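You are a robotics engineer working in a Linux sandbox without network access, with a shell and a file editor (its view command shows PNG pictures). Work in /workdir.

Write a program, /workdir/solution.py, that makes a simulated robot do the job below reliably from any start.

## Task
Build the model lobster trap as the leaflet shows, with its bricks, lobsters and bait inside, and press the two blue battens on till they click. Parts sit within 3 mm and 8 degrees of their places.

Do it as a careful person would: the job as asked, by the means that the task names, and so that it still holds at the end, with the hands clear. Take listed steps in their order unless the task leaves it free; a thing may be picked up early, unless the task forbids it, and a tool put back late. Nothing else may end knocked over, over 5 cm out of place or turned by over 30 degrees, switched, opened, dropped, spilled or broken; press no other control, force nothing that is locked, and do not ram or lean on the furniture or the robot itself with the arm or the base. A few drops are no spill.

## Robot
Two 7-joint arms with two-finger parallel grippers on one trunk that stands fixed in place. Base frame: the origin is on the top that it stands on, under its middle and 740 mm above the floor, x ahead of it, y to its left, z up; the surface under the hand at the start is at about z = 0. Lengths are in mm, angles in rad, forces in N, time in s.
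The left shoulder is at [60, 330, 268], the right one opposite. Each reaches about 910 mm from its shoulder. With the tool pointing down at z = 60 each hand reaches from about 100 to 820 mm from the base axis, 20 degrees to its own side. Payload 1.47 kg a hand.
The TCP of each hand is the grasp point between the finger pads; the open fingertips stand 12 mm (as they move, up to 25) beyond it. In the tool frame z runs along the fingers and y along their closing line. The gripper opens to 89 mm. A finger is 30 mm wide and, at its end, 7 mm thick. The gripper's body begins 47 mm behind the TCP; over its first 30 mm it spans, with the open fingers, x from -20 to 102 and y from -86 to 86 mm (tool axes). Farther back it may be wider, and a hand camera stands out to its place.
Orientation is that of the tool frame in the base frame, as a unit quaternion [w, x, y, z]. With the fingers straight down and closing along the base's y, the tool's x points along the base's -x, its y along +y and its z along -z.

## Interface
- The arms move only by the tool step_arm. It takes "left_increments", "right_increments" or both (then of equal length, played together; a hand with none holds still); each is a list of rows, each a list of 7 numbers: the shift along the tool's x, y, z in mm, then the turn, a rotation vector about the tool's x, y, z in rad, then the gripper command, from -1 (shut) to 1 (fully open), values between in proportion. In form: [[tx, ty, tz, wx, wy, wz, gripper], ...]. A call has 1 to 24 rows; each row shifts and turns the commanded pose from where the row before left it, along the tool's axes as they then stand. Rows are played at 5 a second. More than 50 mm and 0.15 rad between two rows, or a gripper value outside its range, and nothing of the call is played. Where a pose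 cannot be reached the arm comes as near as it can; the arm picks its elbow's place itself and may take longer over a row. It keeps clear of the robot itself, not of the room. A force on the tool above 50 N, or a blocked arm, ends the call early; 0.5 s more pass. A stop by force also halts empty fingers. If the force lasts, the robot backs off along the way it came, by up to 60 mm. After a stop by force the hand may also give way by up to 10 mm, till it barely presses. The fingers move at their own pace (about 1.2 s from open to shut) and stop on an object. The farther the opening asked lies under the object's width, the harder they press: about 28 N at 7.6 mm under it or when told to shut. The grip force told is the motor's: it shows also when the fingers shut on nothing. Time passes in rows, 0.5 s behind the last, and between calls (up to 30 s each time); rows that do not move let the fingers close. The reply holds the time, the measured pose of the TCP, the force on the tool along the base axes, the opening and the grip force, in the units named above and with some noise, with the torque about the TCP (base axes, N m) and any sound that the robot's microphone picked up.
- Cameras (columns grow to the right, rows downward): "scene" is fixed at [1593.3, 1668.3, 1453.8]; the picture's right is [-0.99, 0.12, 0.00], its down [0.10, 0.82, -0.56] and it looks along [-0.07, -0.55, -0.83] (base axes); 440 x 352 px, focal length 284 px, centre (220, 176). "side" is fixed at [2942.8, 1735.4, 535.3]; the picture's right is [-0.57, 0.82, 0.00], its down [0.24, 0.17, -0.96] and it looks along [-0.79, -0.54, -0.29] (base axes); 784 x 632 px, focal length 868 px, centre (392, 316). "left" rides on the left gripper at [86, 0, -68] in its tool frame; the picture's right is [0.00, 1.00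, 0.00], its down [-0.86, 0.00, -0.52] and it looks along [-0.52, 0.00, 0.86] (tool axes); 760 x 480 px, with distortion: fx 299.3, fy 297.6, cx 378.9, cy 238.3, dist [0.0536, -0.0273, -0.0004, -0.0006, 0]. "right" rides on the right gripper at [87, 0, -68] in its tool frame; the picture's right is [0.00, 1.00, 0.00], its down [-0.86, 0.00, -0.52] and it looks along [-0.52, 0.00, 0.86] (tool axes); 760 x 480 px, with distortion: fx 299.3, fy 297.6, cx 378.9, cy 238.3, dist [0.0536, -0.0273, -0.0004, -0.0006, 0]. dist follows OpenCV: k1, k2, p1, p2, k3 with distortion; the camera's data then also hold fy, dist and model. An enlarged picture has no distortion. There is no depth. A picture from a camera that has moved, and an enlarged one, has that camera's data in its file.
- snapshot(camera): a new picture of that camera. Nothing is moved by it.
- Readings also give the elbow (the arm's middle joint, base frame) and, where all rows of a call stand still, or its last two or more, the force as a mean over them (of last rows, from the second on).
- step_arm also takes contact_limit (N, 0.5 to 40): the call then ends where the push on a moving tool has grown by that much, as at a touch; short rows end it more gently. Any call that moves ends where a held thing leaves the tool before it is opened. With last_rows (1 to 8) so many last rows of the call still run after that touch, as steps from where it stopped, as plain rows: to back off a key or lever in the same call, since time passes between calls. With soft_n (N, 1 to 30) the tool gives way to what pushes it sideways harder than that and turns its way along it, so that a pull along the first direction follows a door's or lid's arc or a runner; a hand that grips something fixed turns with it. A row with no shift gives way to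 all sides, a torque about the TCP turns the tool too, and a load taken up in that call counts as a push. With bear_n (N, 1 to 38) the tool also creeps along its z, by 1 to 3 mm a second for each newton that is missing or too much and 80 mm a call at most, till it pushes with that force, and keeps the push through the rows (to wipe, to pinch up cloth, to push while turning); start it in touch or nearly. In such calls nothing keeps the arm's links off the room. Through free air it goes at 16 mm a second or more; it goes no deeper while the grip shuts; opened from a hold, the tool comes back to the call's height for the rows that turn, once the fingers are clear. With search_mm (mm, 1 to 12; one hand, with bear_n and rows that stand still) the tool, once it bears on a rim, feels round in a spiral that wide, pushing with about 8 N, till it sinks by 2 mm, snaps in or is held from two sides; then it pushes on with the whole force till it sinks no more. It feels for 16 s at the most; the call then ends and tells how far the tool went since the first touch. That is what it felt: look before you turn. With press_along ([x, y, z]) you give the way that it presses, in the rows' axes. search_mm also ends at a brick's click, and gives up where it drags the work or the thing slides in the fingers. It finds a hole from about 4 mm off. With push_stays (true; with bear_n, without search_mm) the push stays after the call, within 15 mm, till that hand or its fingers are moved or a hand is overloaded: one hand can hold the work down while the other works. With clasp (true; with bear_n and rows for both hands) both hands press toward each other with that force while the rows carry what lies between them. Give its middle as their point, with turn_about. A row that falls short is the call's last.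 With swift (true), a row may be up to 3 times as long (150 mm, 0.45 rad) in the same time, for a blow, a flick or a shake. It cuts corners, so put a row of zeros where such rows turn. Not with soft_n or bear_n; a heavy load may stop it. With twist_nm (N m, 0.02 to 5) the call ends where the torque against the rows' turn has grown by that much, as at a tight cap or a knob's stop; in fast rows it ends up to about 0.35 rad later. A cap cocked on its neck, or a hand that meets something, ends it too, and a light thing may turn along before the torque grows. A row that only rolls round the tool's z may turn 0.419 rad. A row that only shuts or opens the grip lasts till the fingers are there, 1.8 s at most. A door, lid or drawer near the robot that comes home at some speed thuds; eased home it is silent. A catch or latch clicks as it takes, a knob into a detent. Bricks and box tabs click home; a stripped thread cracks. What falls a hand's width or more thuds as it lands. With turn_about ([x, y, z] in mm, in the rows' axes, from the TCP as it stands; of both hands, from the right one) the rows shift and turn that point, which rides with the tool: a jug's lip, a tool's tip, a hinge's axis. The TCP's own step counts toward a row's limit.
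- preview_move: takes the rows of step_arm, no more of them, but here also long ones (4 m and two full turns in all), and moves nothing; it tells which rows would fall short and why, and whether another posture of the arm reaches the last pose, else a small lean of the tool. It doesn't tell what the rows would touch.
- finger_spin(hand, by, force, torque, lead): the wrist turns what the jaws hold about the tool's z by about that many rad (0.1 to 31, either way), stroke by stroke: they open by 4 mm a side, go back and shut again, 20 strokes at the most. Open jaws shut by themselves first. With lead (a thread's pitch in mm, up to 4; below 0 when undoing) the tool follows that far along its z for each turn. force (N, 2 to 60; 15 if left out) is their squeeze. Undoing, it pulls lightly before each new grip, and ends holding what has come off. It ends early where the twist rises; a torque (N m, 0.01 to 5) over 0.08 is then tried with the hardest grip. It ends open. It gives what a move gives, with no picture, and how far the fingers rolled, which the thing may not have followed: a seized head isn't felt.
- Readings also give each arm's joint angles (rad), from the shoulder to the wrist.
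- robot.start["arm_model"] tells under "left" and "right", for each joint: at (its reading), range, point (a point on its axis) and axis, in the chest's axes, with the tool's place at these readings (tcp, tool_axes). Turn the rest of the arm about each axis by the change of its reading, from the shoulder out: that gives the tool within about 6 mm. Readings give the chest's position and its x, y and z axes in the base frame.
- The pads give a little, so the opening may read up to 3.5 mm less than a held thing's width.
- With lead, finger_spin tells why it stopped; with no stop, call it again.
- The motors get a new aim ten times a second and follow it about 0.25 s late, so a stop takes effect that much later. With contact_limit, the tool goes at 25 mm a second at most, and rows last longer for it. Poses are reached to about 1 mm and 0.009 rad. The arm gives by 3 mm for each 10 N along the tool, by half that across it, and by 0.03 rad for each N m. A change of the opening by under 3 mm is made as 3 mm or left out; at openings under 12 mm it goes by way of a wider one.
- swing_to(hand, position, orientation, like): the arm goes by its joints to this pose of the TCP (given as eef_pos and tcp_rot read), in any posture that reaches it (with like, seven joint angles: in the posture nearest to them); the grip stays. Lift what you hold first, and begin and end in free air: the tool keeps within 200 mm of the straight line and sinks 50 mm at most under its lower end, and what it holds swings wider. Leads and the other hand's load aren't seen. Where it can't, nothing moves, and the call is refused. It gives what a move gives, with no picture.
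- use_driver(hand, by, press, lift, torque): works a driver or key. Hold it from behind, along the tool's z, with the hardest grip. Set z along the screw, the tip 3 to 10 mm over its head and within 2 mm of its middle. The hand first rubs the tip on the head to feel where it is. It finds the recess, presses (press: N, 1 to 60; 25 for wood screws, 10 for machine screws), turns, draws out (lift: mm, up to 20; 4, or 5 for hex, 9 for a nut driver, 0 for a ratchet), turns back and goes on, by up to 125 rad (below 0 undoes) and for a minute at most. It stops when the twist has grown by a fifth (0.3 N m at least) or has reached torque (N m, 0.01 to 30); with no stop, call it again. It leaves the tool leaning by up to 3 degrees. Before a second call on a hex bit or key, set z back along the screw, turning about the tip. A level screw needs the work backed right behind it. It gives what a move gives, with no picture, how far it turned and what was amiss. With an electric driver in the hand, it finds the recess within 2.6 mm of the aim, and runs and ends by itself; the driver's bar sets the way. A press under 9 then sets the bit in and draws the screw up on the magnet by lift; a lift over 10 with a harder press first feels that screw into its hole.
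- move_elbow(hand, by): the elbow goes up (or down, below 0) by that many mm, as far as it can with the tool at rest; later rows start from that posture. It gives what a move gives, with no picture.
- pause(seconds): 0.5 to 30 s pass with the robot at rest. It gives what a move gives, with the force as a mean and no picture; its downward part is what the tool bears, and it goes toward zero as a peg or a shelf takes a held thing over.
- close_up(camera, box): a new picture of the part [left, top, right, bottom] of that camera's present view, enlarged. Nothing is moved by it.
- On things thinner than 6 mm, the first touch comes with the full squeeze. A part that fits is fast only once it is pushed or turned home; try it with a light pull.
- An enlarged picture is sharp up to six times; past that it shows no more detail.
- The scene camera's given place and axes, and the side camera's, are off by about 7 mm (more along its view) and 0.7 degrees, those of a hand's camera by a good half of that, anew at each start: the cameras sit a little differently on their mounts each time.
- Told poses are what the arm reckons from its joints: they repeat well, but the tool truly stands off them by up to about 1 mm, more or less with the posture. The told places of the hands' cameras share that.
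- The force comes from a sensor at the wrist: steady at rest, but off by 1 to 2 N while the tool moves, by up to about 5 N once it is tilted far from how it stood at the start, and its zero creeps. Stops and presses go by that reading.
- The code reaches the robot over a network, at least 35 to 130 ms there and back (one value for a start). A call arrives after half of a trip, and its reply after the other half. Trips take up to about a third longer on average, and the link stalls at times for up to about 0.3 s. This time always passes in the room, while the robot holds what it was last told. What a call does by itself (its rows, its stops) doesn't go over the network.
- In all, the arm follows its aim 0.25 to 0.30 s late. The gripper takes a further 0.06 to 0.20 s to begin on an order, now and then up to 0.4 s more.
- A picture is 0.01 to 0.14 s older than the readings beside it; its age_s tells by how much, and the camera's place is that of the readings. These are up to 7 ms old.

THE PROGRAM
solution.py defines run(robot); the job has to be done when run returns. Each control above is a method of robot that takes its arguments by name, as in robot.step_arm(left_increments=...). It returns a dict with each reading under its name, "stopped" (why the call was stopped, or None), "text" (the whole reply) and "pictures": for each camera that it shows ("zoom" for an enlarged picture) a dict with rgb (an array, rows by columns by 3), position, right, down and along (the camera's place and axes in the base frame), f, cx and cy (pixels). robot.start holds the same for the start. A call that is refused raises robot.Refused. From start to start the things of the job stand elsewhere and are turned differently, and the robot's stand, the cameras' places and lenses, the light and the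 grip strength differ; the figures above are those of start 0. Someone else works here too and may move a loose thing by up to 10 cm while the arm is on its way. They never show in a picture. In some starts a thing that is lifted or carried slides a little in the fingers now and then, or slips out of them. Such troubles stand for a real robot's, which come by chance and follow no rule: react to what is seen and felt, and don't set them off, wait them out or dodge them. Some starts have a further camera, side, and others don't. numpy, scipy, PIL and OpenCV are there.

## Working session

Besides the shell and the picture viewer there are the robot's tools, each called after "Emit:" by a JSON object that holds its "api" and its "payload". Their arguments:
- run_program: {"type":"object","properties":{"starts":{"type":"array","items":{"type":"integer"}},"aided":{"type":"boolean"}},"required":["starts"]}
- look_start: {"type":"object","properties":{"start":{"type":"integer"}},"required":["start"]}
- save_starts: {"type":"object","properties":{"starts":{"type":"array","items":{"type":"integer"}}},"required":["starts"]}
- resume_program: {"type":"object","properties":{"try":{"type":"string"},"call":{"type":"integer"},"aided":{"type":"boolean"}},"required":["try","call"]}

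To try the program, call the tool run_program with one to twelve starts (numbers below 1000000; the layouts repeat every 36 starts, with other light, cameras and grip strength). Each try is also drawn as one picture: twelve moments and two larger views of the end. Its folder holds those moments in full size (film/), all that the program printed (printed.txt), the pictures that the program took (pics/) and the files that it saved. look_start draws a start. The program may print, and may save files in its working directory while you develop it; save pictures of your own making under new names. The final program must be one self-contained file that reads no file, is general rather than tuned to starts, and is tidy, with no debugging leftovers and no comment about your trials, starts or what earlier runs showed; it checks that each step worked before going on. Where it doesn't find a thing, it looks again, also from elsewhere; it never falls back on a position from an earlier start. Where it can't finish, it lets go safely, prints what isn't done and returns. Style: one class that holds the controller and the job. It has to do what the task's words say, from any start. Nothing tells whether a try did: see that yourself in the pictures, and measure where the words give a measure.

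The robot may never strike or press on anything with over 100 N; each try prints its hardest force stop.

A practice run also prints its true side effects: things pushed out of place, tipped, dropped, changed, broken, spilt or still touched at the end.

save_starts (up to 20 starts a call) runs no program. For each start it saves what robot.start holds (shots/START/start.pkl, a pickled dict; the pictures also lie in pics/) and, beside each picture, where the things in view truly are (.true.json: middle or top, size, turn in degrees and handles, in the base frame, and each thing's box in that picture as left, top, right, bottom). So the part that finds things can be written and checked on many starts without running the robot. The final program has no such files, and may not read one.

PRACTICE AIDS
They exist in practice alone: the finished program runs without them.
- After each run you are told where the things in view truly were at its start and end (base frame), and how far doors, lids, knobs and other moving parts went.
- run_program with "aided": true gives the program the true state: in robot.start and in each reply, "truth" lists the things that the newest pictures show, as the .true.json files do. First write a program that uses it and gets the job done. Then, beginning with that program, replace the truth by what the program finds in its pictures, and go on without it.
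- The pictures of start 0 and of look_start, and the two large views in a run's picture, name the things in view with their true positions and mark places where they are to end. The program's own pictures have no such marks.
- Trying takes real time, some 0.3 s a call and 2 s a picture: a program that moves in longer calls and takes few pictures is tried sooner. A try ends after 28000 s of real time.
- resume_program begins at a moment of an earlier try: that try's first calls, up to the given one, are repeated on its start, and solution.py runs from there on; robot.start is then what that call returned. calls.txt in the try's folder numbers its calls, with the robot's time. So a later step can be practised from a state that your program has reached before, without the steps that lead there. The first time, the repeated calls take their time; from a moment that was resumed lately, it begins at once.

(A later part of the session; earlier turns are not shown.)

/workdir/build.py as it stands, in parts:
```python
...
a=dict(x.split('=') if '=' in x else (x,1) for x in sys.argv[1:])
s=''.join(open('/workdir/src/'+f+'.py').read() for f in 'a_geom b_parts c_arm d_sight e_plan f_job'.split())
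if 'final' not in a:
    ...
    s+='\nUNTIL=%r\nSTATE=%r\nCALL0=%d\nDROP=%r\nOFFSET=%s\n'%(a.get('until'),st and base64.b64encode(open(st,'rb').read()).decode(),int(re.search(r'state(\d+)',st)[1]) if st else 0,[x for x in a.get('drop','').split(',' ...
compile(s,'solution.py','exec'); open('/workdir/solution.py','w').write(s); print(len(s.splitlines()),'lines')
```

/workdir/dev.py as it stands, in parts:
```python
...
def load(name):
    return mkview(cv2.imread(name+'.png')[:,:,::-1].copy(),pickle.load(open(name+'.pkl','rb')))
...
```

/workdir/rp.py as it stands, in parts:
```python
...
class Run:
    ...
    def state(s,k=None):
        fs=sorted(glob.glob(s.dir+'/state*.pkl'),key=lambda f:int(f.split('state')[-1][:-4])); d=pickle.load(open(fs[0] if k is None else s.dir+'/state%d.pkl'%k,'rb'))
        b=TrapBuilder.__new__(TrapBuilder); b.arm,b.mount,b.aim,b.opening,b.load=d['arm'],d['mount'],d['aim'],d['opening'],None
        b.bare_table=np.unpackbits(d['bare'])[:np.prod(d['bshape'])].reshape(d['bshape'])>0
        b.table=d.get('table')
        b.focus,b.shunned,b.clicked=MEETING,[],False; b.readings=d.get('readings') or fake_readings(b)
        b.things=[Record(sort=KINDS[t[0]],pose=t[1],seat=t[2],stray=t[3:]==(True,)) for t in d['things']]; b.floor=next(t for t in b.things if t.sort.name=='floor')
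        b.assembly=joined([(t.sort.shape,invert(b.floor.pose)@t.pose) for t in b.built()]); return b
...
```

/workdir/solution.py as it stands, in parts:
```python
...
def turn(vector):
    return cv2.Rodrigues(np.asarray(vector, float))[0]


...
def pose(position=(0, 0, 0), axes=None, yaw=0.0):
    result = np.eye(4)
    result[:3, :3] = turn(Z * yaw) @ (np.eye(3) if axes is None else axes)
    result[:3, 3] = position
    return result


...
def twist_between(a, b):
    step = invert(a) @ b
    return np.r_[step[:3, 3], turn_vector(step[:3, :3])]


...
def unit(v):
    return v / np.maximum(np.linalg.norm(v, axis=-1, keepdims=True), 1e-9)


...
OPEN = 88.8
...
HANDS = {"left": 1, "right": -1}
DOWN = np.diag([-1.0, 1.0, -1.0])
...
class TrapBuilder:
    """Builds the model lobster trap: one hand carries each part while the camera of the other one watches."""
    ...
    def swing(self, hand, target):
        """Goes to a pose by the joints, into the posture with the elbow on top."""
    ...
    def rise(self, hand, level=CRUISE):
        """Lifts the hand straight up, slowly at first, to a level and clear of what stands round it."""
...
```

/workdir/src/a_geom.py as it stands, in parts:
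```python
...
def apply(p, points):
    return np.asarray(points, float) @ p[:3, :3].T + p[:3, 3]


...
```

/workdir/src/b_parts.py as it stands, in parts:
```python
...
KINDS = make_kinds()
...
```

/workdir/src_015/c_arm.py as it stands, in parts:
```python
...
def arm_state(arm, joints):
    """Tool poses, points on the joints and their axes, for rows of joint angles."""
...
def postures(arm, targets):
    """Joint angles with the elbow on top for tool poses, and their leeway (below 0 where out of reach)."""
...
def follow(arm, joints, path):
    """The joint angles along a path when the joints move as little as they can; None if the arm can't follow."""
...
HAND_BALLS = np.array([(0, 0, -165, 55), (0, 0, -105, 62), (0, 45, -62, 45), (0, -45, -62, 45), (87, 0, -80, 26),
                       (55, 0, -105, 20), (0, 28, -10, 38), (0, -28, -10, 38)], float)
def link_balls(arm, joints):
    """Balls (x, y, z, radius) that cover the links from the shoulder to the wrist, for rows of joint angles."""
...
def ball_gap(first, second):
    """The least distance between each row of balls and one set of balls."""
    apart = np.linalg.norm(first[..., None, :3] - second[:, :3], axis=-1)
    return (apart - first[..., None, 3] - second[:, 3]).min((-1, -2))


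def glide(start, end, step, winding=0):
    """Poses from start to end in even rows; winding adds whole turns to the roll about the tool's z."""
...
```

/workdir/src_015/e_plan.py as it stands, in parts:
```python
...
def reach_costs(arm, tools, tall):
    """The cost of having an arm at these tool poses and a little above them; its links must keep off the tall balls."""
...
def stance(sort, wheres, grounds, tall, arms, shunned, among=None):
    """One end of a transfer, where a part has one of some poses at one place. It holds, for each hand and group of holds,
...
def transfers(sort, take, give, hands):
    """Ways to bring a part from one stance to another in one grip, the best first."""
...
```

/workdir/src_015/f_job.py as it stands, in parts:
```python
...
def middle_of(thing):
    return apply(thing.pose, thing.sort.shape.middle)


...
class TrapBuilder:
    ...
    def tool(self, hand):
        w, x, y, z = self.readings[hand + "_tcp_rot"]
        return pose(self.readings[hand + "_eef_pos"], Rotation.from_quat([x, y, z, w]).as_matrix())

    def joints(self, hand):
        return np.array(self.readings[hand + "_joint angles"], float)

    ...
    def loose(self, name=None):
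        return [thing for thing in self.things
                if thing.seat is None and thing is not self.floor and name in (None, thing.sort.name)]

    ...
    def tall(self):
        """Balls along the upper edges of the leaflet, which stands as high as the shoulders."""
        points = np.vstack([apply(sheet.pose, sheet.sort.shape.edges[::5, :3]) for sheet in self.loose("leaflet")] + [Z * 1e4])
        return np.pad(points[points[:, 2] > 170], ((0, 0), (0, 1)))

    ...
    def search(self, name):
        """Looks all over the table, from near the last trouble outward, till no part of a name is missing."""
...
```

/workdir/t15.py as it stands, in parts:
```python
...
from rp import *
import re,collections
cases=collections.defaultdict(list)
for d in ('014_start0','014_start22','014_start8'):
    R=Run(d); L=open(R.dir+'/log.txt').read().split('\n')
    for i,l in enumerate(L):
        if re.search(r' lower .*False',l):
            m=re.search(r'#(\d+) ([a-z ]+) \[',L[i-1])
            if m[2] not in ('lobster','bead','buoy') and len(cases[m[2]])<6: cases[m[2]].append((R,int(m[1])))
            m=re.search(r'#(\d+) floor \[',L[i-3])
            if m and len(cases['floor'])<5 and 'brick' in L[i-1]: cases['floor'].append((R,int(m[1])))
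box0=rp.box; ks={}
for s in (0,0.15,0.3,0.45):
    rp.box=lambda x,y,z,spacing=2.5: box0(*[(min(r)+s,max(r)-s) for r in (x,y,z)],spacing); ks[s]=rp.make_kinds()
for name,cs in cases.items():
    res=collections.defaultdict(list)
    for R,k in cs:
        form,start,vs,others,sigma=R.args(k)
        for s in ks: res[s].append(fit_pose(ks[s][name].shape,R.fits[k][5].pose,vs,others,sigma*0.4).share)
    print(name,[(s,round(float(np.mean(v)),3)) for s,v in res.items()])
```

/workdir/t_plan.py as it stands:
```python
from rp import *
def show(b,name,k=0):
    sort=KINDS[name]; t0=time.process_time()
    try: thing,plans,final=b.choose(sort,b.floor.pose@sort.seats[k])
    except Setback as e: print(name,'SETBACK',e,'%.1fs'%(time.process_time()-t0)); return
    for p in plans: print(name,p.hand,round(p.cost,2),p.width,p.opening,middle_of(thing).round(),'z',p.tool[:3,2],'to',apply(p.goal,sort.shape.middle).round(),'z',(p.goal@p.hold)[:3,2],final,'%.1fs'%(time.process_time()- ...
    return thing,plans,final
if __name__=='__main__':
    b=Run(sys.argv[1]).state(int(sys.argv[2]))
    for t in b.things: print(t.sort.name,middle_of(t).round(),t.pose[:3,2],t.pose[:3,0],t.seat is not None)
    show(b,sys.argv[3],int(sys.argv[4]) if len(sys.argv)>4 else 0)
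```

```bash
cd /workdir && lg(){ awk -v a=$2 -v b=$3 '$1>=a && $1<=b' runs/$1/log.txt | grep -v "#[0-9]" | sed 's/  */ /g; s/^\([0-9]*\) [0-9]* [0-9]* [0-9]*/\1/; s/ e \[[^]]*\] F \[[^]]*\]//' | cut -c1-${4:-170}; }; declare -f lg > lg.sh; lg 015_start11 305 345 | head -40; echo; lg 015_start23 385 470 | grep -v "^[0-9]* > step . [0-9]* \(8\|6\|12\) " | head -70
```

```text
305 DONE lath
305 STATE 305 rss 318
305 fit_in lath [ 0. -18. 102.]
305 fetch lath [ 0. -18. 102.]
305 search lath
305 plan right 0.8 18 28 [ 578.05 -185.72 29.57] z [ 0. -0. -1.] to [537.8 68.08 106. ] z [-0. -0. -1.] True
305 pick True
306 > step r 16 [ 578.1 -185.7 165.9] g 28.3 q3 2.23 q7 1.46 L47 
307 > move r 0 24.15354960822026 [ 578.1 -185.5 165.5] g 28.3 q3 2.59 q7 1.59 L55 
307 watch left lath [537.8 68.08 110. ] [ 0. 0. -19.]
308 > step l 6 [456.4 207.3 340.6] g 88.5 q3 0.27 q7 2.30 L87 
310 > step r 20 8 [ 577.3 -185.7 67.2] g 28.3 q3 2.60 q7 1.48 L45 
312 > step r 1 8 [ 578.2 -185.2 63.1] g 28.3 q3 2.60 q7 1.49 L44 
313 > step r 3 8 [ 578.1 -184.7 52.4] g 28.3 q3 2.61 q7 1.47 L43 
314 > step r 1 [ 578. -184.7 52.3] g 17.8 q3 2.61 q7 1.47 L43 
315 > step r 11 [ 577.7 -185.3 166.8] g 17.8 q3 2.53 q7 1.57 L54 
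315 insert
315 park left False
316 > step l 13 [379.1 520.7 379.1] g 88.5 q3 -0.14 q7 2.12 L83 
317 > step r 14 [ 577.3 -185.5 356.6] g 17.8 q3 2.49 q7 1.62 L58 
317 swing right [537.8 68.08 356.72]
318 SETBACK swing_to was refused: it found no way there; nothing moved
318 recover
319 > step l 2 [379.2 520.6 379.1] g 88.5 q3 -0.14 q7 2.12 L83 
320 > step r 2 [ 577.2 -185.3 356.5] g 17.8 q3 2.49 q7 1.62 L58 
321 > step r 10 [ 578.6 -184.7 167.6] g 17.8 q3 2.53 q7 1.57 L54 
321 review [538.63 86.06 23. ]
321 inspect [538.63 86.06 20. ] 200 3
322 > step l 15 [555.4 178.9 256.6] g 88.5 q3 0.33 q7 1.86 L76 
324 > step l 18 [627.6 54.6 256.7] g 88.5 q3 0.54 q7 0.27 L68 
325 > move l 0 16.022200959870702 [627.7 54.7 256.7] g 88.5 q3 0.54 q7 0.27 L68 
327 > step l 21 [467.6 25.5 256.9] g 88.5 q3 0.98 q7 -1.76 L79 
328 fit_in lath [ 0. -18. 102.]
328 insert
328 park left False
329 > step l 18 [380.1 519.8 380.1] g 88.5 q3 0.29 q7 -1.68 L73 
330 > step r 14 [ 577.8 -184.6 357.6] g 17.8 q3 2.49 q7 1.62 L58 
330 swing right [538.11 67. 356.72]
331 SETBACK swing_to was refused: it found no way there; nothing moved
331 recover

386 > step r 1 [205.6 311.5 58.2] g 30.0 q3 0.16 q7 -0.22 L19 
387 > step r 12 [205.2 311.6 191.9] g 30.0 q3 0.19 q7 -0.24 L29 
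387 insert
387 park left False
388 > step l 13 [380.1 520.3 379.7] g 88.8 q3 -0.25 q7 1.64 L428 
389 > step r 15 [461.8 8.2 191.5] g 30.0 q3 0.02 q7 -0.71 L54 
389 watch left buoy [461.76 7.83 102. ] [-0. 0. 40.67]
390 > step l 15 [378.3 152.6 288. ] g 88.8 q3 0.28 q7 2.24 L417 
395 lower [461.38 7.57 144.22] False
397 release
398 > step r 1 [461.3 7.6 143.1] g 34.8 q3 0.02 q7 -0.71 L51 
399 > step r 10 [461.1 7.9 220.7] g 34.8 q3 0.04 q7 -0.71 L56 
399 confirm right [ 0. 0. 102.]
401 DONE buoy
401 STATE 401 rss 315
401 fit_in batten [-115. 0. 112.]
401 fetch batten [-115. 0. 112.]
401 search batten
401 plan right 1.4 16 26 [155.73 177.06 23.35] z [ 0. 0. -1.] to [534.29 96.81 117. ] z [-0. -0. -1.] True
401 pick True
401 park left False
402 > step l 15 [379.8 519.9 379.2] g 88.8 q3 -0.15 q7 2.13 L426 
403 > step r 24 [172.4 165.2 233.9] g 25.5 q3 0.46 q7 -2.39 L59 right hand out of reach, approached as far as the arm can: row 20 (row 20: the arm would meet the other ar
404 > step r 1 [172.7 165. 234.1] g 25.5 q3 0.46 q7 -2.39 L59 
404 SETBACK there is no free way for the arm
404 recover
405 > step l 2 [379.7 519.8 379.1] g 88.8 q3 -0.15 q7 2.13 L426 
406 > step r 2 [172.7 165. 234. ] g 25.5 q3 0.46 q7 -2.39 L59 
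406 review [155.73 177.06 23.35]
406 inspect [155.73 177.06 20. ] 200 3
406 park right False
407 > step r 23 [ 382.3 -519. 380.1] g 25.5 q3 -0.62 q7 -2.38 L85 
408 > move r 0 20.404603561788235 [ 382.3 -518.6 380.2] g 25.5 q3 -0.48 q7 -2.45 L81 
409 > step l 22 [243.5 209.8 258. ] g 88.8 q3 0.14 q7 0.95 L362 
411 > step l 13 [227.6 116.6 256.9] g 88.8 q3 0.02 q7 0.24 L299 
413 > step l 13 [139.2 83.9 257.8] g 88.8 q3 -0.10 q7 -0.48 L263 
414 STATE 414 rss 315
414 fit_in batten [-115. 0. 112.]
414 fetch batten [-115. 0. 112.]
414 search batten
414 plan right 1.23 16 26 [155.81 177.17 23.78] z [ 0. 0. -1.] to [534.29 96.81 117. ] z [ 0. -0. -1.] True
414 pick True
414 park left False
415 > step l 18 [379.8 520.9 380.1] g 88.8 q3 -0.83 q7 -0.10 L451 
416 > move l 0 43.71069862557181 [380. 520.5 379.6] g 88.8 q3 -0.44 q7 -0.38 L433 
417 > step r 24 [156. 177.3 165.1] g 25.5 q3 1.87 q7 0.16 L67 
418 > move r 0 47.75977170092801 [156.1 177.3 165.4] g 25.5 q3 2.46 q7 0.45 L61 
418 watch left batten [534.29 96.81 112. ] [-0. 0. 25.99]
419 > step l 16 [563.3 261.3 268.5] g 88.8 q3 -0.14 q7 1.28 L428 
425 > step r 1 [156.8 177.5 45.1] g 15.9 q3 2.56 q7 0.30 L53 
426 > step r 11 [156.9 176.6 165.6] g 15.9 q3 2.42 q7 0.43 L61 
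426 insert
427 > step r 16 [533.7 96.4 165.1] g 15.9 q3 2.27 q7 1.09 L24 
428 > move r 0 36.71011142951875 [531.6 99. 165.7] g 15.9 q3 2.69 q7 1.26 L29 
428 watch left batten [534.29 96.81 112. ] [-0. 0. 25.99]
433 lower [534.4 97.12 137.68] False
436 > step r 2 [534.7 97.4 150.8] g 15.9 q3 2.62 q7 1.23 L28 
439 lower [534.8 96.98 137.64] True
441 release
442 > step r 1 [535.4 97.6 139.5] g 20.4 q3 2.61 q7 1.22 L27 
443 > step r 7 [534.1 97. 164.9] g 20.4 q3 2.59 q7 1.22 L28 
443 confirm right [-115. 0. 112.]
445 press 
446 > step r 1 [534.2 97. 165. ] g 0.0 q3 2.59 q7 1.22 L28 
447 > step r 6 [535. 97.9 165. ] g 0.0 q3 2.59 q7 1.22 L28 
448 > move r 0 21.719672093305405 [535.2 97.7 165.2] g 0.0 q3 2.86 q7 1.32 L29 
451 > step r 2 [535.1 98.4 148.8] g 0.0 q3 2.63 q7 1.21 L28 
452 > step r 2 [535.4 98.7 148.7] g 0.0 q3 2.63 q7 1.21 L28 
453 > step r 2 [535.4 99.3 147.8] g 0.0 q3 2.62 q7 1.21 L28 heard: snap
454 > step r 4 [535.1 99.4 157.4] g 0.0 q3 2.62 q7 1.21 L27 
```

```bash
cd /workdir && . lg.sh; lg 015_start11 0 306 | grep "> [a-z]* r" | awk '{for(i=1;i<=NF;i++) if($i=="q3") q=$(i+1); if ((q-p)^2>0.3) {print last; print $0; print ""}; p=q; last=$0}' | head -30; python - <<'E'
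from rp import *
b=Run('015_start11').state(305); print(b.arm['right'].range.T, b.arm['right'].points, b.arm['right'].at, b.joints('right'), postures(b.arm['right'],b.aim['right'][None]),sep='\n')
E
for d in runs/01[45]_start*; do echo -n "$d "; grep -o "> [a-z]* . .* q3 [-0-9.]*" $d/log.txt | awk '{q=$NF; if(q<0)q=-q; if(q>m[$3])m[$3]=q} END{printf "l %.1f r %.1f; ", m["l"], m["r"]}'; done; lg 015_start3 455 530 200 | grep "SETB\|plan\|swing\|reach\|park" | head -30
```

```text
22 > step r 14 [ 380.3 -520.2 379.6] g 88.9 q3 -0.37 q7 -1.98 L9309 
30 > step r 22 [509.7 137.8 196.5] g 88.9 q3 0.28 q7 -1.30 L41 

30 > step r 22 [509.7 137.8 196.5] g 88.9 q3 0.28 q7 -1.30 L41 
32 > step r 24 [586.4 46.3 197.1] g 88.9 q3 -0.30 q7 1.32 L36 

189 > move r 0 17.903353491237795 [ 382.5 -520.7 377.9] g 12.9 q3 -0.50 q7 0.68 L83 
192 > step r 18 [579.3 -43.2 350. ] g 88.9 q3 0.05 q7 1.89 L52 

283 > step r 19 [ 531.5 -191.7 152.5] g 27.6 q3 1.59 q7 1.10 L26 
284 > move r 0 107.72910667858736 [ 531.8 -191.3 153.2] g 27.6 q3 2.15 q7 1.54 L57 

[[-3.05 -2.02 -3.05 -0.05 -3.05 -1.66 -3.05]
 [ 3.05  2.06  3.05  3.16  3.05  3.11  3.05]]
[[  59.7 -330.   267.8]
 [  59.7 -330.   267.8]
 [ 167.1 -309.   539.6]
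 [ 204.6 -276.6  522.3]
 [ 483.9  -63.7  521. ]
 [ 483.9  -63.7  521. ]
 [ 542.5  -15.4  424. ]]
[ 0.19  0.38  0.49  1.46 -0.18  1.35 -2.45]
[-2.06 -0.55  2.58  1.56  0.31  1.12  0.5 ]
(array([[0.65, 0.49, 0.  , 1.57, 0.  , 1.09, 0.69]]), array([1.07]))
runs/014_start0 l 0.9 r 0.7; runs/014_start2 l 0.8 r 1.1; runs/014_start22 l 2.6 r 0.7; runs/014_start23 l 0.8 r 0.5; runs/014_start3 l 1.4 r 1.0; runs/014_start5 l 0.7 r 0.6; runs/014_start7 l 0.8 r 0.5; runs/014_start8 l 0.9 r 0.5; runs/014_start9 l 0.6 r 0.7; runs/015_start1 l 0.5 r 0.6; runs/015_start10 l 0.8 r 0.5; runs/015_start11 l 1.0 r 2.7; runs/015_start12 l 0.7 r 1.3; runs/015_start23 l 0.8 r 2.9; runs/015_start3 l 1.5 r 2.5; runs/015_start4 l 2.8 r 0.9; runs/015_start6 l 0.8 r 0.9; runs/015_start9 l 0.8 r 0.5; 461 plan right 1.15 16 26 [155.16 176.19 24.03] z [ 0.04 -0.04 -1. ] to [537.01 -92.88 117. ] z [-0. 0. -1.] True
462 > step r 13 [170.9 145.6 173. ] g 25.9 q3 0.59 q7 -2.37 L41 right hand out of reach, approached as far as the arm can: row 10 (row 10: the arm would meet the other arm; short by 40.0 mm and 0.07 r
462 SETBACK there is no free way for the arm
464 park right False
473 plan right 1.02 16 26 [119.65 211.68 23.23] z [-0. -0. -1.] to [537.01 -92.88 117. ] z [-0. 0. -1.] True
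473 park left False
476 swing right [119.67 211.68 354.86]
477 SETBACK swing_to was refused: it found no way there; nothing moved
488 plan right 0.98 16 26 [155.37 176.32 23.8 ] z [ 0.04 -0.04 -1. ] to [537.01 -92.88 117. ] z [-0. 0. -1.] True
488 park left False
499 park left False
501 > step r 21 [153.9 177.4 197. ] g 15.9 q3 2.45 q7 0.51 L42 right hand out of reach, approached as far as the arm can: row 2 (row 2: the arm would meet the other arm; short by 16.0 mm and 0.0 rad)
501 SETBACK there is no free way for the arm
512 park left False
514 > step r 21 [153.8 177.3 181.1] g 15.9 q3 2.49 q7 0.51 L41 right hand out of reach, approached as far as the arm can: row 1 (row 1: the arm would meet the other arm; short by 9.0 mm and 0.0 rad)
514 SETBACK there is no free way for the arm
525 park left False
527 > step r 21 [154.1 176.7 215.1] g 15.9 q3 2.49 q7 0.53 L42 right hand out of reach, approached as far as the arm can: row 3 (row 3: the arm would meet the other arm; short by 22.0 mm and 0.0 rad)
527 SETBACK there is no free way for the arm
```

```bash
cd /workdir && python - <<'E'
s=''.join(open('/workdir/src/'+f+'.py').read() for f in 'a_geom b_parts c_arm d_sight e_plan f_job'.split())
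s+='''
import re
def run(robot):
    b=TrapBuilder(robot); out=open('log.txt','w')
    def probe(hand,path):
        rows=[[*map(float,twist_between(a,c)),2*26/OPEN-1] for a,c in zip([b.aim[hand]]+path,path)]
        try: return robot.preview_move(**{hand+'_increments':rows})['text']
        except robot.Refused as e: return 'REFUSED '+str(e)
    base=np.array([60,330,0.]); d=unit(np.array([.5,-.87,0]))
    for h in HANDS: b.opening[h]=26; b.rise(h,380)
    b.swing('right',pose((450,-330,420),DOWN))
    for park in ((380,520,400),(60,700,400),(430,330,400),(-200,600,400)):
        b.swing('left',pose(park,DOWN,np.arctan2(park[1]-330,park[0]-60)+np.pi))
        print('PARK',park,b.joints('left'),file=out)
        for yaw in (45,225):
            for z in (45,100,165,220,300,380):
                path=[pose((400,-100,400),DOWN,np.radians(135)),pose(base+d*290+Z*z,DOWN,np.radians(yaw))]+[pose(base+d*r+Z*z,DOWN,np.radians(yaw)) for r in np.arange(280,60,-10)]
                print('right',yaw,z,probe('right',path).replace(chr(10),' | ')[:400],file=out,flush=True)
    b.swing('right',pose((380,-520,400),DOWN,2.6))
    b.swing('left',pose((350,150,400),DOWN,np.radians(135)))
    for yaw in (45,225):
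        for tilt in (0,0.5,-0.5):
            for z in (45,100,165,260):
                R=DOWN@turn(Y*tilt)
                path=[pose(base+d*330+Z*300,R,np.radians(yaw)),pose(base+d*290+Z*z,R,np.radians(yaw))]+[pose(base+d*r+Z*z,R,np.radians(yaw)) for r in np.arange(280,60,-10)]
                print('left',yaw,tilt,z,probe('left',path).replace(chr(10),' | ')[:400],file=out,flush=True)
'''
open('solution.py','w').write(s)
E
```

```text
(no output)
```

Emit:
{"api": "run_program", "payload": {"starts": [23], "aided": true}}

```text
start 23: the program ran to its end; ended at 34 s after 81 calls; force stops 0; side effects: none; picture: runs/016_start23/film.png
truly, at the start (base frame, mm): trap floor middle [461.0, 7.0, 23.0], turned -129.0 degrees; side panel middle [614.0, -275.0, 52.0], turned 142.0 degrees; side panel middle [583.0, -315.0, 52.0], turned 142.0 degrees; top lath middle [733.0, -120.0, 30.0], turned 142.0 degrees; top lath middle [705.0, -157.0, 30.0], turned 142.0 degrees; top lath middle [677.0, -193.0, 30.0], turned 142.0 degrees; top lath middle [649.0, -230.0, 30.0], turned 142.0 degrees; end frame middle [262.0, 71.0, 61.0], turned 135.0 degrees; end frame middle [198.0, 134.0, 61.0], turned 135.0 degrees; net frame middle [230.0, 103.0, 53.0], turned 135.0 degrees; ballast brick middle [359.0, 127.0, 27.0], turned 125.0 degrees; toy lobster middle [385.0, 230.0, 21.0], turned 135.0 degrees; ballast brick middle [286.0, 223.0, 27.0], turned 135.0 degrees; toy lobster middle [307.0, 308.0, 21.0], turned 135.0 degrees; bait bead middle [240.0, 276.0, 32.0], turned 135.0 degrees; model buoy middle [205.0, 311.0, 53.0], turned 135.0 degrees
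truly, at the end (base frame, mm): trap floor middle [461.0, 7.0, 23.0], turned -129.0 degrees; side panel middle [614.0, -275.0, 52.0], turned 142.0 degrees; side panel middle [583.0, -315.0, 52.0], turned 142.0 degrees; top lath middle [733.0, -120.0, 30.0], turned 142.0 degrees; top lath middle [705.0, -157.0, 30.0], turned 142.0 degrees; top lath middle [677.0, -193.0, 30.0], turned 142.0 degrees; top lath middle [649.0, -230.0, 30.0], turned 142.0 degrees; end frame middle [262.0, 71.0, 61.0], turned 135.0 degrees; end frame middle [198.0, 134.0, 61.0], turned 135.0 degrees; net frame middle [230.0, 103.0, 53.0], turned 135.0 degrees; ballast brick middle [359.0, 127.0, 27.0], turned 125.0 degrees; toy lobster middle [385.0, 230.0, 21.0], turned 135.0 degrees; ballast brick middle [286.0, 223.0, 27.0], turned 135.0 degrees; toy lobster middle [307.0, 308.0, 21.0], turned 135.0 degrees; bait bead middle [240.0, 276.0, 32.0], turned 135.0 degrees; model buoy middle [205.0, 311.0, 53.0], turned 135.0 degrees
```

```bash
cd /workdir && head -3 runs/016_start23/log.txt; python - <<'E'
import re
for l in open('/workdir/runs/016_start23/log.txt'):
    if l.startswith('PARK'): print('\n'+l.strip()); continue
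    h=re.match(r'(\w+ [-\d. ]+)',l)[1]; m=re.search(r'row (\d+): ([^;]*)',l)
    print(h, (290-10*(int(m[1])-2), m[2].replace('the arm would meet ','')[:22]) if m else l[len(h):][:50].strip(), end='; ')
E
```

```text
PARK (380, 520, 400) [-0.538 -0.325  0.     1.878  0.002  1.592  0.   ]
right 45 45 right hand would fall short: row 1, 2, 5, 6, 7, 8, 9, 10, 11, 12, 13, 14, 15, 16, 17, 18, 19, 20, 21, 22, 23, 24 (row 1: the arm would meet the robot's body; short by 86.0 mm and 0.855 rad; no clear posture reaches the last pose from here)
right 45 100 right hand would fall short: row 1, 2, 5, 6, 7, 8, 9, 10, 11, 12, 13, 14, 15, 16, 17, 18, 19, 20, 21, 22, 23, 24 (row 1: the arm would meet the robot's body; short by 86.0 mm and 0.855 rad; no clear posture reaches the last pose from here)

PARK (380, 520, 400) [-0.538 -0.325  0.     1.878  0.002  1.592  0.   ]
right 45 45  (300, "the robot's body"); right 45 100  (300, "the robot's body"); right 45 165  (300, "the robot's body"); right 45 220  (300, "the robot's body"); right 45 300  (300, "the robot's body"); right 45 380  (300, "the robot's body"); right 225 45  (300, "the robot's body"); right 225 100  (300, "the robot's body"); right 225 165  (300, "the robot's body"); right 225 220  (300, "the robot's body"); right 225 300  (300, "the robot's body"); right 225 380  (300, "the robot's body"); 
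PARK (60, 700, 400) [-1.517 -0.337 -0.04   1.885 -0.012  1.59   0.014]
right 45 45  (300, "the robot's body"); right 45 100  (300, "the robot's body"); right 45 165  (300, "the robot's body"); right 45 220  (300, "the robot's body"); right 45 300  (300, "the robot's body"); right 45 380  (300, "the robot's body"); right 225 45  (300, "the robot's body"); right 225 100  (300, "the robot's body"); right 225 165  (300, "the robot's body"); right 225 220  (300, "the robot's body"); right 225 300  (300, "the robot's body"); right 225 380  (300, "the robot's body"); 
PARK (430, 330, 400) [ 0.002 -0.333  0.     1.883 -0.003  1.593  0.002]
right 45 45  (300, "the robot's body"); right 45 100  (300, "the robot's body"); right 45 165  (300, "the robot's body"); right 45 220  (300, "the robot's body"); right 45 300  (300, "the robot's body"); right 45 380  (300, "the robot's body"); right 225 45  (300, "the robot's body"); right 225 100  (300, "the robot's body"); right 225 165  (300, "the robot's body"); right 225 220  (300, "the robot's body"); right 225 300  (300, "the robot's body"); right 225 380  (300, "the robot's body"); 
PARK (-200, 600, 400) [-2.255 -0.321 -0.065  1.873 -0.021  1.588  0.023]
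right 45 45  (300, "the robot's body"); right 45 100  (300, "the robot's body"); right 45 165  (300, "the robot's body"); right 45 220  (300, "the robot's body"); right 45 300  (300, "the robot's body"); right 45 380  (300, "the robot's body"); right 225 45  (300, "the robot's body"); right 225 100  (300, "the robot's body"); right 225 165  (300, "the robot's body"); right 225 220  (300, "the robot's body"); right 225 300  (300, "the robot's body"); right 225 380  (300, "the robot's body"); left 45 0 45  (170, 'joint 4 at its end (1 '); left 45 0 100  (130, 'joint 2, 4 at its end '); left 45 0 165  (120, "the robot's body"); left 45 0 260  (110, "the robot's body"); left 45 0.5 45  (160, "the robot's body"); left 45 0.5 100  (130, 'joint 2, 4 at its end '); left 45 0.5 165  (130, "the robot's body"); left 45 0.5 260  (120, "the robot's body"); left 45 -0.5 45  (110, "the robot's body"); left 45 -0.5 100  (110, "the robot's body"); left 45 -0.5 165  (110, "the robot's body"); left 45 -0.5 260  (100, "the robot's body"); left 225 0 45  (180, "the robot's body"); left 225 0 100  (130, 'joint 2, 4 at its end '); left 225 0 165  (120, "the robot's body"); left 225 0 260  (110, "the robot's body"); left 225 0.5 45  (110, "the robot's body"); left 225 0.5 100  (110, "the robot's body"); left 225 0.5 165  (110, "the robot's body"); left 225 0.5 260  (100, "the robot's body"); left 225 -0.5 45  (160, "the robot's body"); left 225 -0.5 100  (130, 'joint 2, 4 at its end '); left 225 -0.5 165  (130, "the robot's body"); left 225 -0.5 260  (130, "the robot's body"); 
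```

```bash
cd /workdir && python - <<'E'
import re
for l in open('/workdir/runs/016_start23/log.txt'):
    if l.startswith('PARK'): print('\n'+l.strip()); continue
    if l.startswith('left'): continue
    h=re.match(r'(\w+ [-\d. ]+)',l)[1]; m=re.search(r'short: row ([\d, ]+)',l); rows=[int(x) for x in m[1].split(',')]
    r=24
    while r-1 in rows: r-=1
    print(h, 290-10*(r-2), end='; ')
from t_plan import *
b=Run('015_start23').state(401); print()
sort=KINDS['batten']
for t in b.loose('batten'):
    print(middle_of(t),t.pose[:3,0])
    for tilt in (-.785,-.52,-.26,0,.26,.52,.785):
        tools=np.array([pose(middle_of(t)+Z*20,turn(t.pose[:3,0]*0)@turn(t.pose[:3,1]*tilt)@turn(Z*yaw)@DOWN) for yaw in (np.pi/4,)])
        j,room=postures(b.arm['left'],tools); print(tilt,tools[0,:3,2],j[0],room,reach_costs(b.arm['left'],tools,b.tall()),reach_costs(b.arm['right'],tools,b.tall()))
    take=b.stance(t,[t.pose]); give=b.stance(t,[b.floor.pose@sort.seats[1]])
    for h in HANDS:
        for p in islice(transfers(sort,take,give,[h]),1): print(h,p.cost,p.tool[:3,2],p.tool[:3,3])
E
```

```text
PARK (380, 520, 400) [-0.538 -0.325  0.     1.878  0.002  1.592  0.   ]
right 45 45  260; right 45 100  260; right 45 165  240; right 45 220  220; right 45 300  190; right 45 380  150; right 225 45  300; right 225 100  300; right 225 165  300; right 225 220  300; right 225 300  300; right 225 380  300; 
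PARK (60, 700, 400) [-1.517 -0.337 -0.04   1.885 -0.012  1.59   0.014]
right 45 45  260; right 45 100  260; right 45 165  240; right 45 220  220; right 45 300  180; right 45 380  180; right 225 45  300; right 225 100  300; right 225 165  300; right 225 220  300; right 225 300  300; right 225 380  300; 
PARK (430, 330, 400) [ 0.002 -0.333  0.     1.883 -0.003  1.593  0.002]
right 45 45  260; right 45 100  260; right 45 165  240; right 45 220  220; right 45 300  150; right 45 380  110; right 225 45  300; right 225 100  300; right 225 165  300; right 225 220  300; right 225 300  300; right 225 380  300; 
PARK (-200, 600, 400) [-2.255 -0.321 -0.065  1.873 -0.021  1.588  0.023]
right 45 45  260; right 45 100  260; right 45 165  240; right 45 220  220; right 45 300  150; right 45 380  160; right 225 45  300; right 225 100  300; right 225 165  300; right 225 220  300; right 225 300  300; right 225 380  300; 
[120.15 212.52  23.32] [0.71 0.71 0.  ]
-0.785 [ 0.5   0.5  -0.71] [ 1.76 -0.16  0.    2.95 -0.46  1.09 -0.22] [0.21] [0.58] [0.71]
-0.52 [ 0.35  0.35 -0.87] [ 1.62 -0.52  0.    3.13 -0.42  0.97 -0.43] [0.03] [inf] [0.71]
-0.26 [ 0.18  0.18 -0.97] [ 1.41 -0.97  0.    3.31 -0.25  0.98 -0.78] [-0.15] [inf] [0.71]
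0 [ 0.  0. -1.] [ 1.1  -1.6   0.    3.46  0.    1.29 -1.26] [-0.3] [inf] [0.71]
0.26 [-0.18 -0.18 -0.97] [ 0.61 -1.83  0.    3.5   0.26  1.51 -1.76] [-0.34] [inf] [0.85]
0.52 [-0.35 -0.35 -0.87] [ 0.32 -0.99  0.    3.35  0.52  1.09 -2.35] [-0.19] [inf] [0.97]
0.785 [-0.5  -0.5  -0.71] [ 0.09 -0.41  0.    3.17  0.67  1.06 -2.81] [-0.01] [inf] [inf]
right 1.1996966436082006 [-0.  0. -1.] [120.15 212.52  45.31]
[155.73 177.06  23.35] [0.71 0.71 0.  ]
-0.785 [ 0.5   0.5  -0.71] [ 1.6  -0.06  0.    2.85 -0.59  1.06 -0.28] [0.31] [0.38] [0.59]
-0.52 [ 0.35  0.35 -0.87] [ 1.43 -0.34  0.    3.01 -0.54  0.88 -0.49] [0.14] [0.71] [0.59]
-0.26 [ 0.18  0.18 -0.97] [ 1.22 -0.59  0.    3.16 -0.36  0.72 -0.85] [-0.] [inf] [0.59]
0 [ 0.  0. -1.] [ 1.01 -0.76  0.    3.25  0.    0.65 -1.34] [-0.1] [inf] [0.59]
0.26 [-0.18 -0.18 -0.97] [ 0.79 -0.75  0.    3.26  0.42  0.68 -1.9 ] [-0.1] [inf] [0.87]
0.52 [-0.35 -0.35 -0.87] [ 0.53 -0.54  0.    3.17  0.73  0.8  -2.42] [-0.01] [inf] [0.99]
0.785 [-0.5  -0.5  -0.71] [ 0.27 -0.23  0.    3.03  0.83  0.99 -2.79] [0.13] [0.75] [inf]
left 3.371543724529456 [ 0.35  0.35 -0.87] [152.15 173.47  48.12]
right 1.0815765309329244 [ 0.  0. -1.] [155.73 177.05  45.34]
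```

```bash
cd /workdir && python - <<'E'
s=''.join(open('/workdir/src/'+f+'.py').read() for f in 'a_geom b_parts c_arm d_sight e_plan f_job'.split())
s+='''
import re,pickle
def run(robot):
    b=TrapBuilder(robot); out=open('log.txt','w'); data=[]
    def probe(hand,path):
        rows=[[*map(float,twist_between(a,c)),2*26/OPEN-1] for a,c in zip([b.aim[hand]]+path,path)]
        try: return robot.preview_move(**{hand+'_increments':rows})['text']
        except robot.Refused as e: return 'REFUSED '+str(e)
    base=np.array([60,330,0.]); d=unit(np.array([.5,-.87,0]))
    for h in HANDS: b.opening[h]=26; b.rise(h,380)
    b.swing('left',pose((380,520,400),DOWN,3.6))
    for yaw in (225,135,45):
        b.swing('right',pose((330,20,360),DOWN,np.radians(yaw)))
        for park in ((380,520,400),(60,700,400),(-200,600,400),(560,600,300),(60,900,300)):
            b.swing('left',pose(park,DOWN,np.arctan2(park[1]-330,park[0]-60)+np.pi))
            print('PARK',park,b.joints('left').round(2),b.joints('right').round(2),file=out)
            for tilt in (0,.5,-.5) if park[0]==380 else (0,):
              for z in (45,100,165,220,300):
                R=DOWN@turn(Y*tilt)
                path=[pose(base+d*300+Z*z,R,np.radians(yaw))]+[pose(base+d*r+Z*z,R,np.radians(yaw)) for r in np.arange(290,60,-10)]
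                t=probe('right',path); data.append((b.joints('left'),b.joints('right'),path,t))
                print('right',yaw,tilt,z,t.replace(chr(10),' | ')[:400],file=out,flush=True)
    pickle.dump((data,b.arm),open('data.pkl','wb'))
'''
open('solution.py','w').write(s)
E
```

```text
(no output)
```

Emit:
{"api": "run_program", "payload": {"starts": [23], "aided": true}}

```text
start 23: the program ran to its end; ended at 67 s after 126 calls; force stops 0; side effects: none; picture: runs/017_start23/film.png
truly, at the start (base frame, mm): trap floor middle [461.0, 7.0, 23.0], turned -129.0 degrees; side panel middle [614.0, -275.0, 52.0], turned 142.0 degrees; side panel middle [583.0, -315.0, 52.0], turned 142.0 degrees; top lath middle [733.0, -120.0, 30.0], turned 142.0 degrees; top lath middle [705.0, -157.0, 30.0], turned 142.0 degrees; top lath middle [677.0, -193.0, 30.0], turned 142.0 degrees; top lath middle [649.0, -230.0, 30.0], turned 142.0 degrees; end frame middle [262.0, 71.0, 61.0], turned 135.0 degrees; end frame middle [198.0, 134.0, 61.0], turned 135.0 degrees; net frame middle [230.0, 103.0, 53.0], turned 135.0 degrees; ballast brick middle [359.0, 127.0, 27.0], turned 125.0 degrees; toy lobster middle [385.0, 230.0, 21.0], turned 135.0 degrees; ballast brick middle [286.0, 223.0, 27.0], turned 135.0 degrees; toy lobster middle [307.0, 308.0, 21.0], turned 135.0 degrees; bait bead middle [240.0, 276.0, 32.0], turned 135.0 degrees; model buoy middle [205.0, 311.0, 53.0], turned 135.0 degrees
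truly, at the end (base frame, mm): trap floor middle [461.0, 7.0, 23.0], turned -129.0 degrees; side panel middle [614.0, -275.0, 52.0], turned 142.0 degrees; side panel middle [583.0, -315.0, 52.0], turned 142.0 degrees; top lath middle [733.0, -120.0, 30.0], turned 142.0 degrees; top lath middle [705.0, -157.0, 30.0], turned 142.0 degrees; top lath middle [677.0, -193.0, 30.0], turned 142.0 degrees; top lath middle [649.0, -230.0, 30.0], turned 142.0 degrees; end frame middle [262.0, 71.0, 61.0], turned 135.0 degrees; end frame middle [198.0, 134.0, 61.0], turned 135.0 degrees; net frame middle [230.0, 103.0, 53.0], turned 135.0 degrees; ballast brick middle [359.0, 127.0, 27.0], turned 125.0 degrees; toy lobster middle [385.0, 230.0, 21.0], turned 135.0 degrees; ballast brick middle [286.0, 223.0, 27.0], turned 135.0 degrees; toy lobster middle [307.0, 308.0, 21.0], turned 135.0 degrees; bait bead middle [240.0, 276.0, 32.0], turned 135.0 degrees; model buoy middle [205.0, 311.0, 53.0], turned 135.0 degrees
```

```bash
cd /workdir && python - <<'E'
import re
for l in open('/workdir/runs/017_start23/log.txt'):
    if l.startswith('PARK'): print('\n'+l.strip()[:120]); continue
    h=re.match(r'\w+ ([-\d. ]+)',l)[1]; m=re.search(r'row (\d+): ([^;]*)',l)
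    print(h, (310-10*int(m[1]), m[2].replace('the arm would meet the ','')[:8]) if m else l[len(h):][:30].strip(), end='; ')
E
```

```text
PARK (380, 520, 400) [-0.52 -0.33 -0.01  1.88 -0.    1.59  0.  ] [ 0.77 -0.12  0.14  1.79  0.01  1.47  0.11]
225 0 45  (170, 'other ar'); 225 0 100  (180, 'other ar'); 225 0 165  (190, 'other ar'); 225 0 220  (190, 'other ar'); 225 0 300  (190, 'other ar'); 225 0.5 45  (110, "robot's "); 225 0.5 100  (130, 'other ar'); 225 0.5 165  (160, 'other ar'); 225 0.5 220  (180, 'other ar'); 225 0.5 300  (180, 'other ar'); 225 -0.5 45  (150, 'other ar'); 225 -0.5 100  (150, 'other ar'); 225 -0.5 165  (180, 'other ar'); 225 -0.5 220  (200, 'other ar'); 225 -0.5 300  (200, 'other ar'); 
PARK (60, 700, 400) [-1.52 -0.34 -0.04  1.88 -0.01  1.59  0.01] [ 0.77 -0.12  0.14  1.79  0.01  1.47  0.11]
225 0 45  (140, 'other ar'); 225 0 100  (160, 'other ar'); 225 0 165  (160, 'other ar'); 225 0 220  (170, 'other ar'); 225 0 300  (180, 'other ar'); 
PARK (-200, 600, 400) [-2.25 -0.32 -0.06  1.87 -0.02  1.59  0.02] [ 0.77 -0.12  0.14  1.79  0.01  1.47  0.11]
225 0 45  (130, "robot's "); 225 0 100  (120, 'other ar'); 225 0 165  (140, 'other ar'); 225 0 220  (150, 'other ar'); 225 0 300  (160, 'other ar'); 
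PARK (560, 600, 300) [-0.48  0.32 -0.02  1.43  0.01  1.4  -0.  ] [ 0.77 -0.12  0.14  1.79  0.01  1.47  0.11]
225 0 45  (170, 'other ar'); 225 0 100  (180, 'other ar'); 225 0 165  (180, 'other ar'); 225 0 220  (190, 'other ar'); 225 0 300  (180, 'other ar'); 
PARK (60, 900, 300) [-1.53  0.32 -0.05  1.42  0.02  1.4  -0.01] [ 0.77 -0.12  0.14  1.79  0.01  1.47  0.11]
225 0 45  (130, "robot's "); 225 0 100  (120, 'other ar'); 225 0 165  (130, 'other ar'); 225 0 220  (120, 'other ar'); 225 0 300  (100, 'other ar'); 
PARK (380, 520, 400) [-0.55 -0.33  0.01  1.88  0.    1.59 -0.  ] [ 0.79 -0.12  0.12  1.79  0.01  1.47  1.69]
135 0 45  (170, 'other ar'); 135 0 100  (170, 'other ar'); 135 0 165  (190, 'other ar'); 135 0 220  (190, 'other ar'); 135 0 300  (170, 'other ar'); 135 0.5 45  (280, 'other ar'); 135 0.5 100  (290, 'other ar'); 135 0.5 165  (270, 'other ar'); 135 0.5 220  (250, 'other ar'); 135 0.5 300  (230, 'other ar'); 135 -0.5 45  (100, "robot's "); 135 -0.5 100  (110, 'other ar'); 135 -0.5 165  (140, 'other ar'); 135 -0.5 220  (140, 'other ar'); 135 -0.5 300  (160, 'other ar'); 
PARK (60, 700, 400) [-1.52 -0.34 -0.04  1.89 -0.01  1.59  0.01] [ 0.79 -0.12  0.12  1.79  0.01  1.47  1.69]
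135 0 45  (140, 'other ar'); 135 0 100  (160, 'other ar'); 135 0 165  (160, 'other ar'); 135 0 220  (180, 'other ar'); 135 0 300  (180, 'other ar'); 
PARK (-200, 600, 400) [-2.26 -0.32 -0.06  1.87 -0.02  1.59  0.02] [ 0.79 -0.12  0.12  1.79  0.01  1.47  1.69]
135 0 45  (110, "robot's "); 135 0 100  (120, 'other ar'); 135 0 165  (140, 'other ar'); 135 0 220  (140, 'other ar'); 135 0 300  (160, 'other ar'); 
PARK (560, 600, 300) [-0.51  0.31  0.02  1.43 -0.01  1.4   0.01] [ 0.79 -0.12  0.12  1.79  0.01  1.47  1.69]
135 0 45  (170, 'other ar'); 135 0 100  (170, 'other ar'); 135 0 165  (190, 'other ar'); 135 0 220  (190, 'other ar'); 135 0 300  (170, 'other ar'); 
PARK (60, 900, 300) [-1.53  0.33 -0.05  1.42  0.02  1.4  -0.01] [ 0.79 -0.12  0.12  1.79  0.01  1.47  1.69]
135 0 45  (110, 'other ar'); 135 0 100  (120, 'other ar'); 135 0 165  (130, 'other ar'); 135 0 220  (110, 'other ar'); 135 0 300  (100, 'other ar'); 
PARK (380, 520, 400) [-0.55 -0.33  0.    1.88  0.    1.59 -0.01] [ 0.94 -0.12 -0.02  1.79 -0.    1.47 -3.01]
45 0 45  (170, 'other ar'); 45 0 100  (170, 'other ar'); 45 0 165  (180, 'other ar'); 45 0 220  (190, 'other ar'); 45 0 300  (190, 'other ar'); 45 0.5 45  (150, 'other ar'); 45 0.5 100  (160, 'other ar'); 45 0.5 165  (180, 'other ar'); 45 0.5 220  (200, 'other ar'); 45 0.5 300  (200, 'other ar'); 45 -0.5 45  (110, "robot's "); 45 -0.5 100  (130, 'other ar'); 45 -0.5 165  (150, 'other ar'); 45 -0.5 220  (180, 'other ar'); 45 -0.5 300  (180, 'other ar'); 
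PARK (60, 700, 400) [-1.51 -0.34 -0.04  1.89 -0.01  1.59  0.02] [ 0.94 -0.12 -0.02  1.79 -0.    1.47 -3.01]
45 0 45  (140, 'other ar'); 45 0 100  (160, 'other ar'); 45 0 165  (160, 'other ar'); 45 0 220  (170, 'other ar'); 45 0 300  (180, 'other ar'); 
PARK (-200, 600, 400) [-2.26 -0.32 -0.06  1.87 -0.02  1.59  0.02] [ 0.94 -0.12 -0.02  1.79 -0.    1.47 -3.01]
45 0 45  (130, "robot's "); 45 0 100  (120, 'other ar'); 45 0 165  (140, 'other ar'); 45 0 220  (140, 'other ar'); 45 0 300  (150, 'other ar'); 
PARK (560, 600, 300) [-0.5   0.31  0.    1.44  0.    1.39  0.  ] [ 0.94 -0.12 -0.02  1.79 -0.    1.47 -3.01]
45 0 45  (170, 'other ar'); 45 0 100  (170, 'other ar'); 45 0 165  (180, 'other ar'); 45 0 220  (200, 'other ar'); 45 0 300  (180, 'other ar'); 
PARK (60, 900, 300) [-1.55  0.33 -0.04  1.41  0.01  1.4  -0.01] [ 0.94 -0.12 -0.02  1.79 -0.    1.47 -3.01]
45 0 45  (130, "robot's "); 45 0 100  (120, "robot's "); 45 0 165  (120, 'other ar'); 45 0 220  (120, 'other ar'); 45 0 300  (100, 'other ar'); 
```

```bash
cd /workdir && cat > t22.py <<'E'
from rp import *
import re
data,arm=pickle.load(open('runs/017_start23/data.pkl','rb')); cases=[]
for jl,jr,path,t in data:
    m=re.search(r'row (\d+): ([^;]*)',t)
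    if not m or 'other' not in m[2] or int(m[1])<2: continue
    k=int(m[1])-1; start=arm_state(arm['right'],jr[None])[0][0]; J=follow(arm['right'],jr,glide(start,path[0],30)+path[1:k+1]); cases.append((jl,(J[-1]+J[-2])/2))
def balls(a,j,off,rad,top):
    tools,points,axes=arm_state(a,j[None]); L=link_balls(a,j[None])[0].copy(); H=np.c_[apply(tools[0],HAND_BALLS[:,:3]),HAND_BALLS[:,3]]
    L[:5,3]=rad
    ex=[np.r_[points[0,1]+(points[0,2]-points[0,1])*t+axes[0,1]*off*(1-t/top),rad] for t in np.arange(0,top,.2)]
    return np.vstack([L,ex,np.r_[points[0,1],rad][None],H])
print(arm_state(arm['left'],cases[0][0][None])[2][0,1],len(cases))
res=[]
for off in (-80,-60,-40,0,40,50,60,70,80):
  for rad in (50,60,72):
    for top in (.6,.8,1,1.2):
        g=np.array([ball_gap(balls(arm['right'],jr,off,rad,top)[None],balls(arm['left'],jl,off,rad,top))[0] for jl,jr in cases]); res.append((round(g.std(),1),off,rad,top,g.mean().round(),g.min().round(),g.max().round()))
for r in sorted(res)[:6]+[r for r in res if r[1]==0][::4]: print(*r)
E
python t22.py; python - <<'E'
import cv2
a=cv2.imread('/workdir/runs/015_start6/film.png'); print(a.shape)
E
ls runs/015_start6/film | head -20
```

```text
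[-0.49  0.87  0.  ] 96
15.0 -80 50 1.2 1.0 -28.0 46.0
15.0 -80 60 1.2 -9.0 -38.0 36.0
15.0 -80 72 1.2 -21.0 -50.0 24.0
15.1 -60 50 1.2 12.0 -22.0 64.0
15.1 -60 60 1.2 2.0 -32.0 54.0
15.1 -60 72 1.2 -10.0 -44.0 42.0
29.5 0 50 0.6 48.0 -18.0 119.0
29.5 0 60 0.6 38.0 -28.0 109.0
29.5 0 72 0.6 26.0 -40.0 97.0
(1000, 1280, 3)
00_0s.png
01_32s.png
02_76s.png
03_102s.png
04_169s.png
05_240s.png
06_301s.png
07_423s.png
08_524s.png
09_650s.png
10_899s.png
11_958s.png
```

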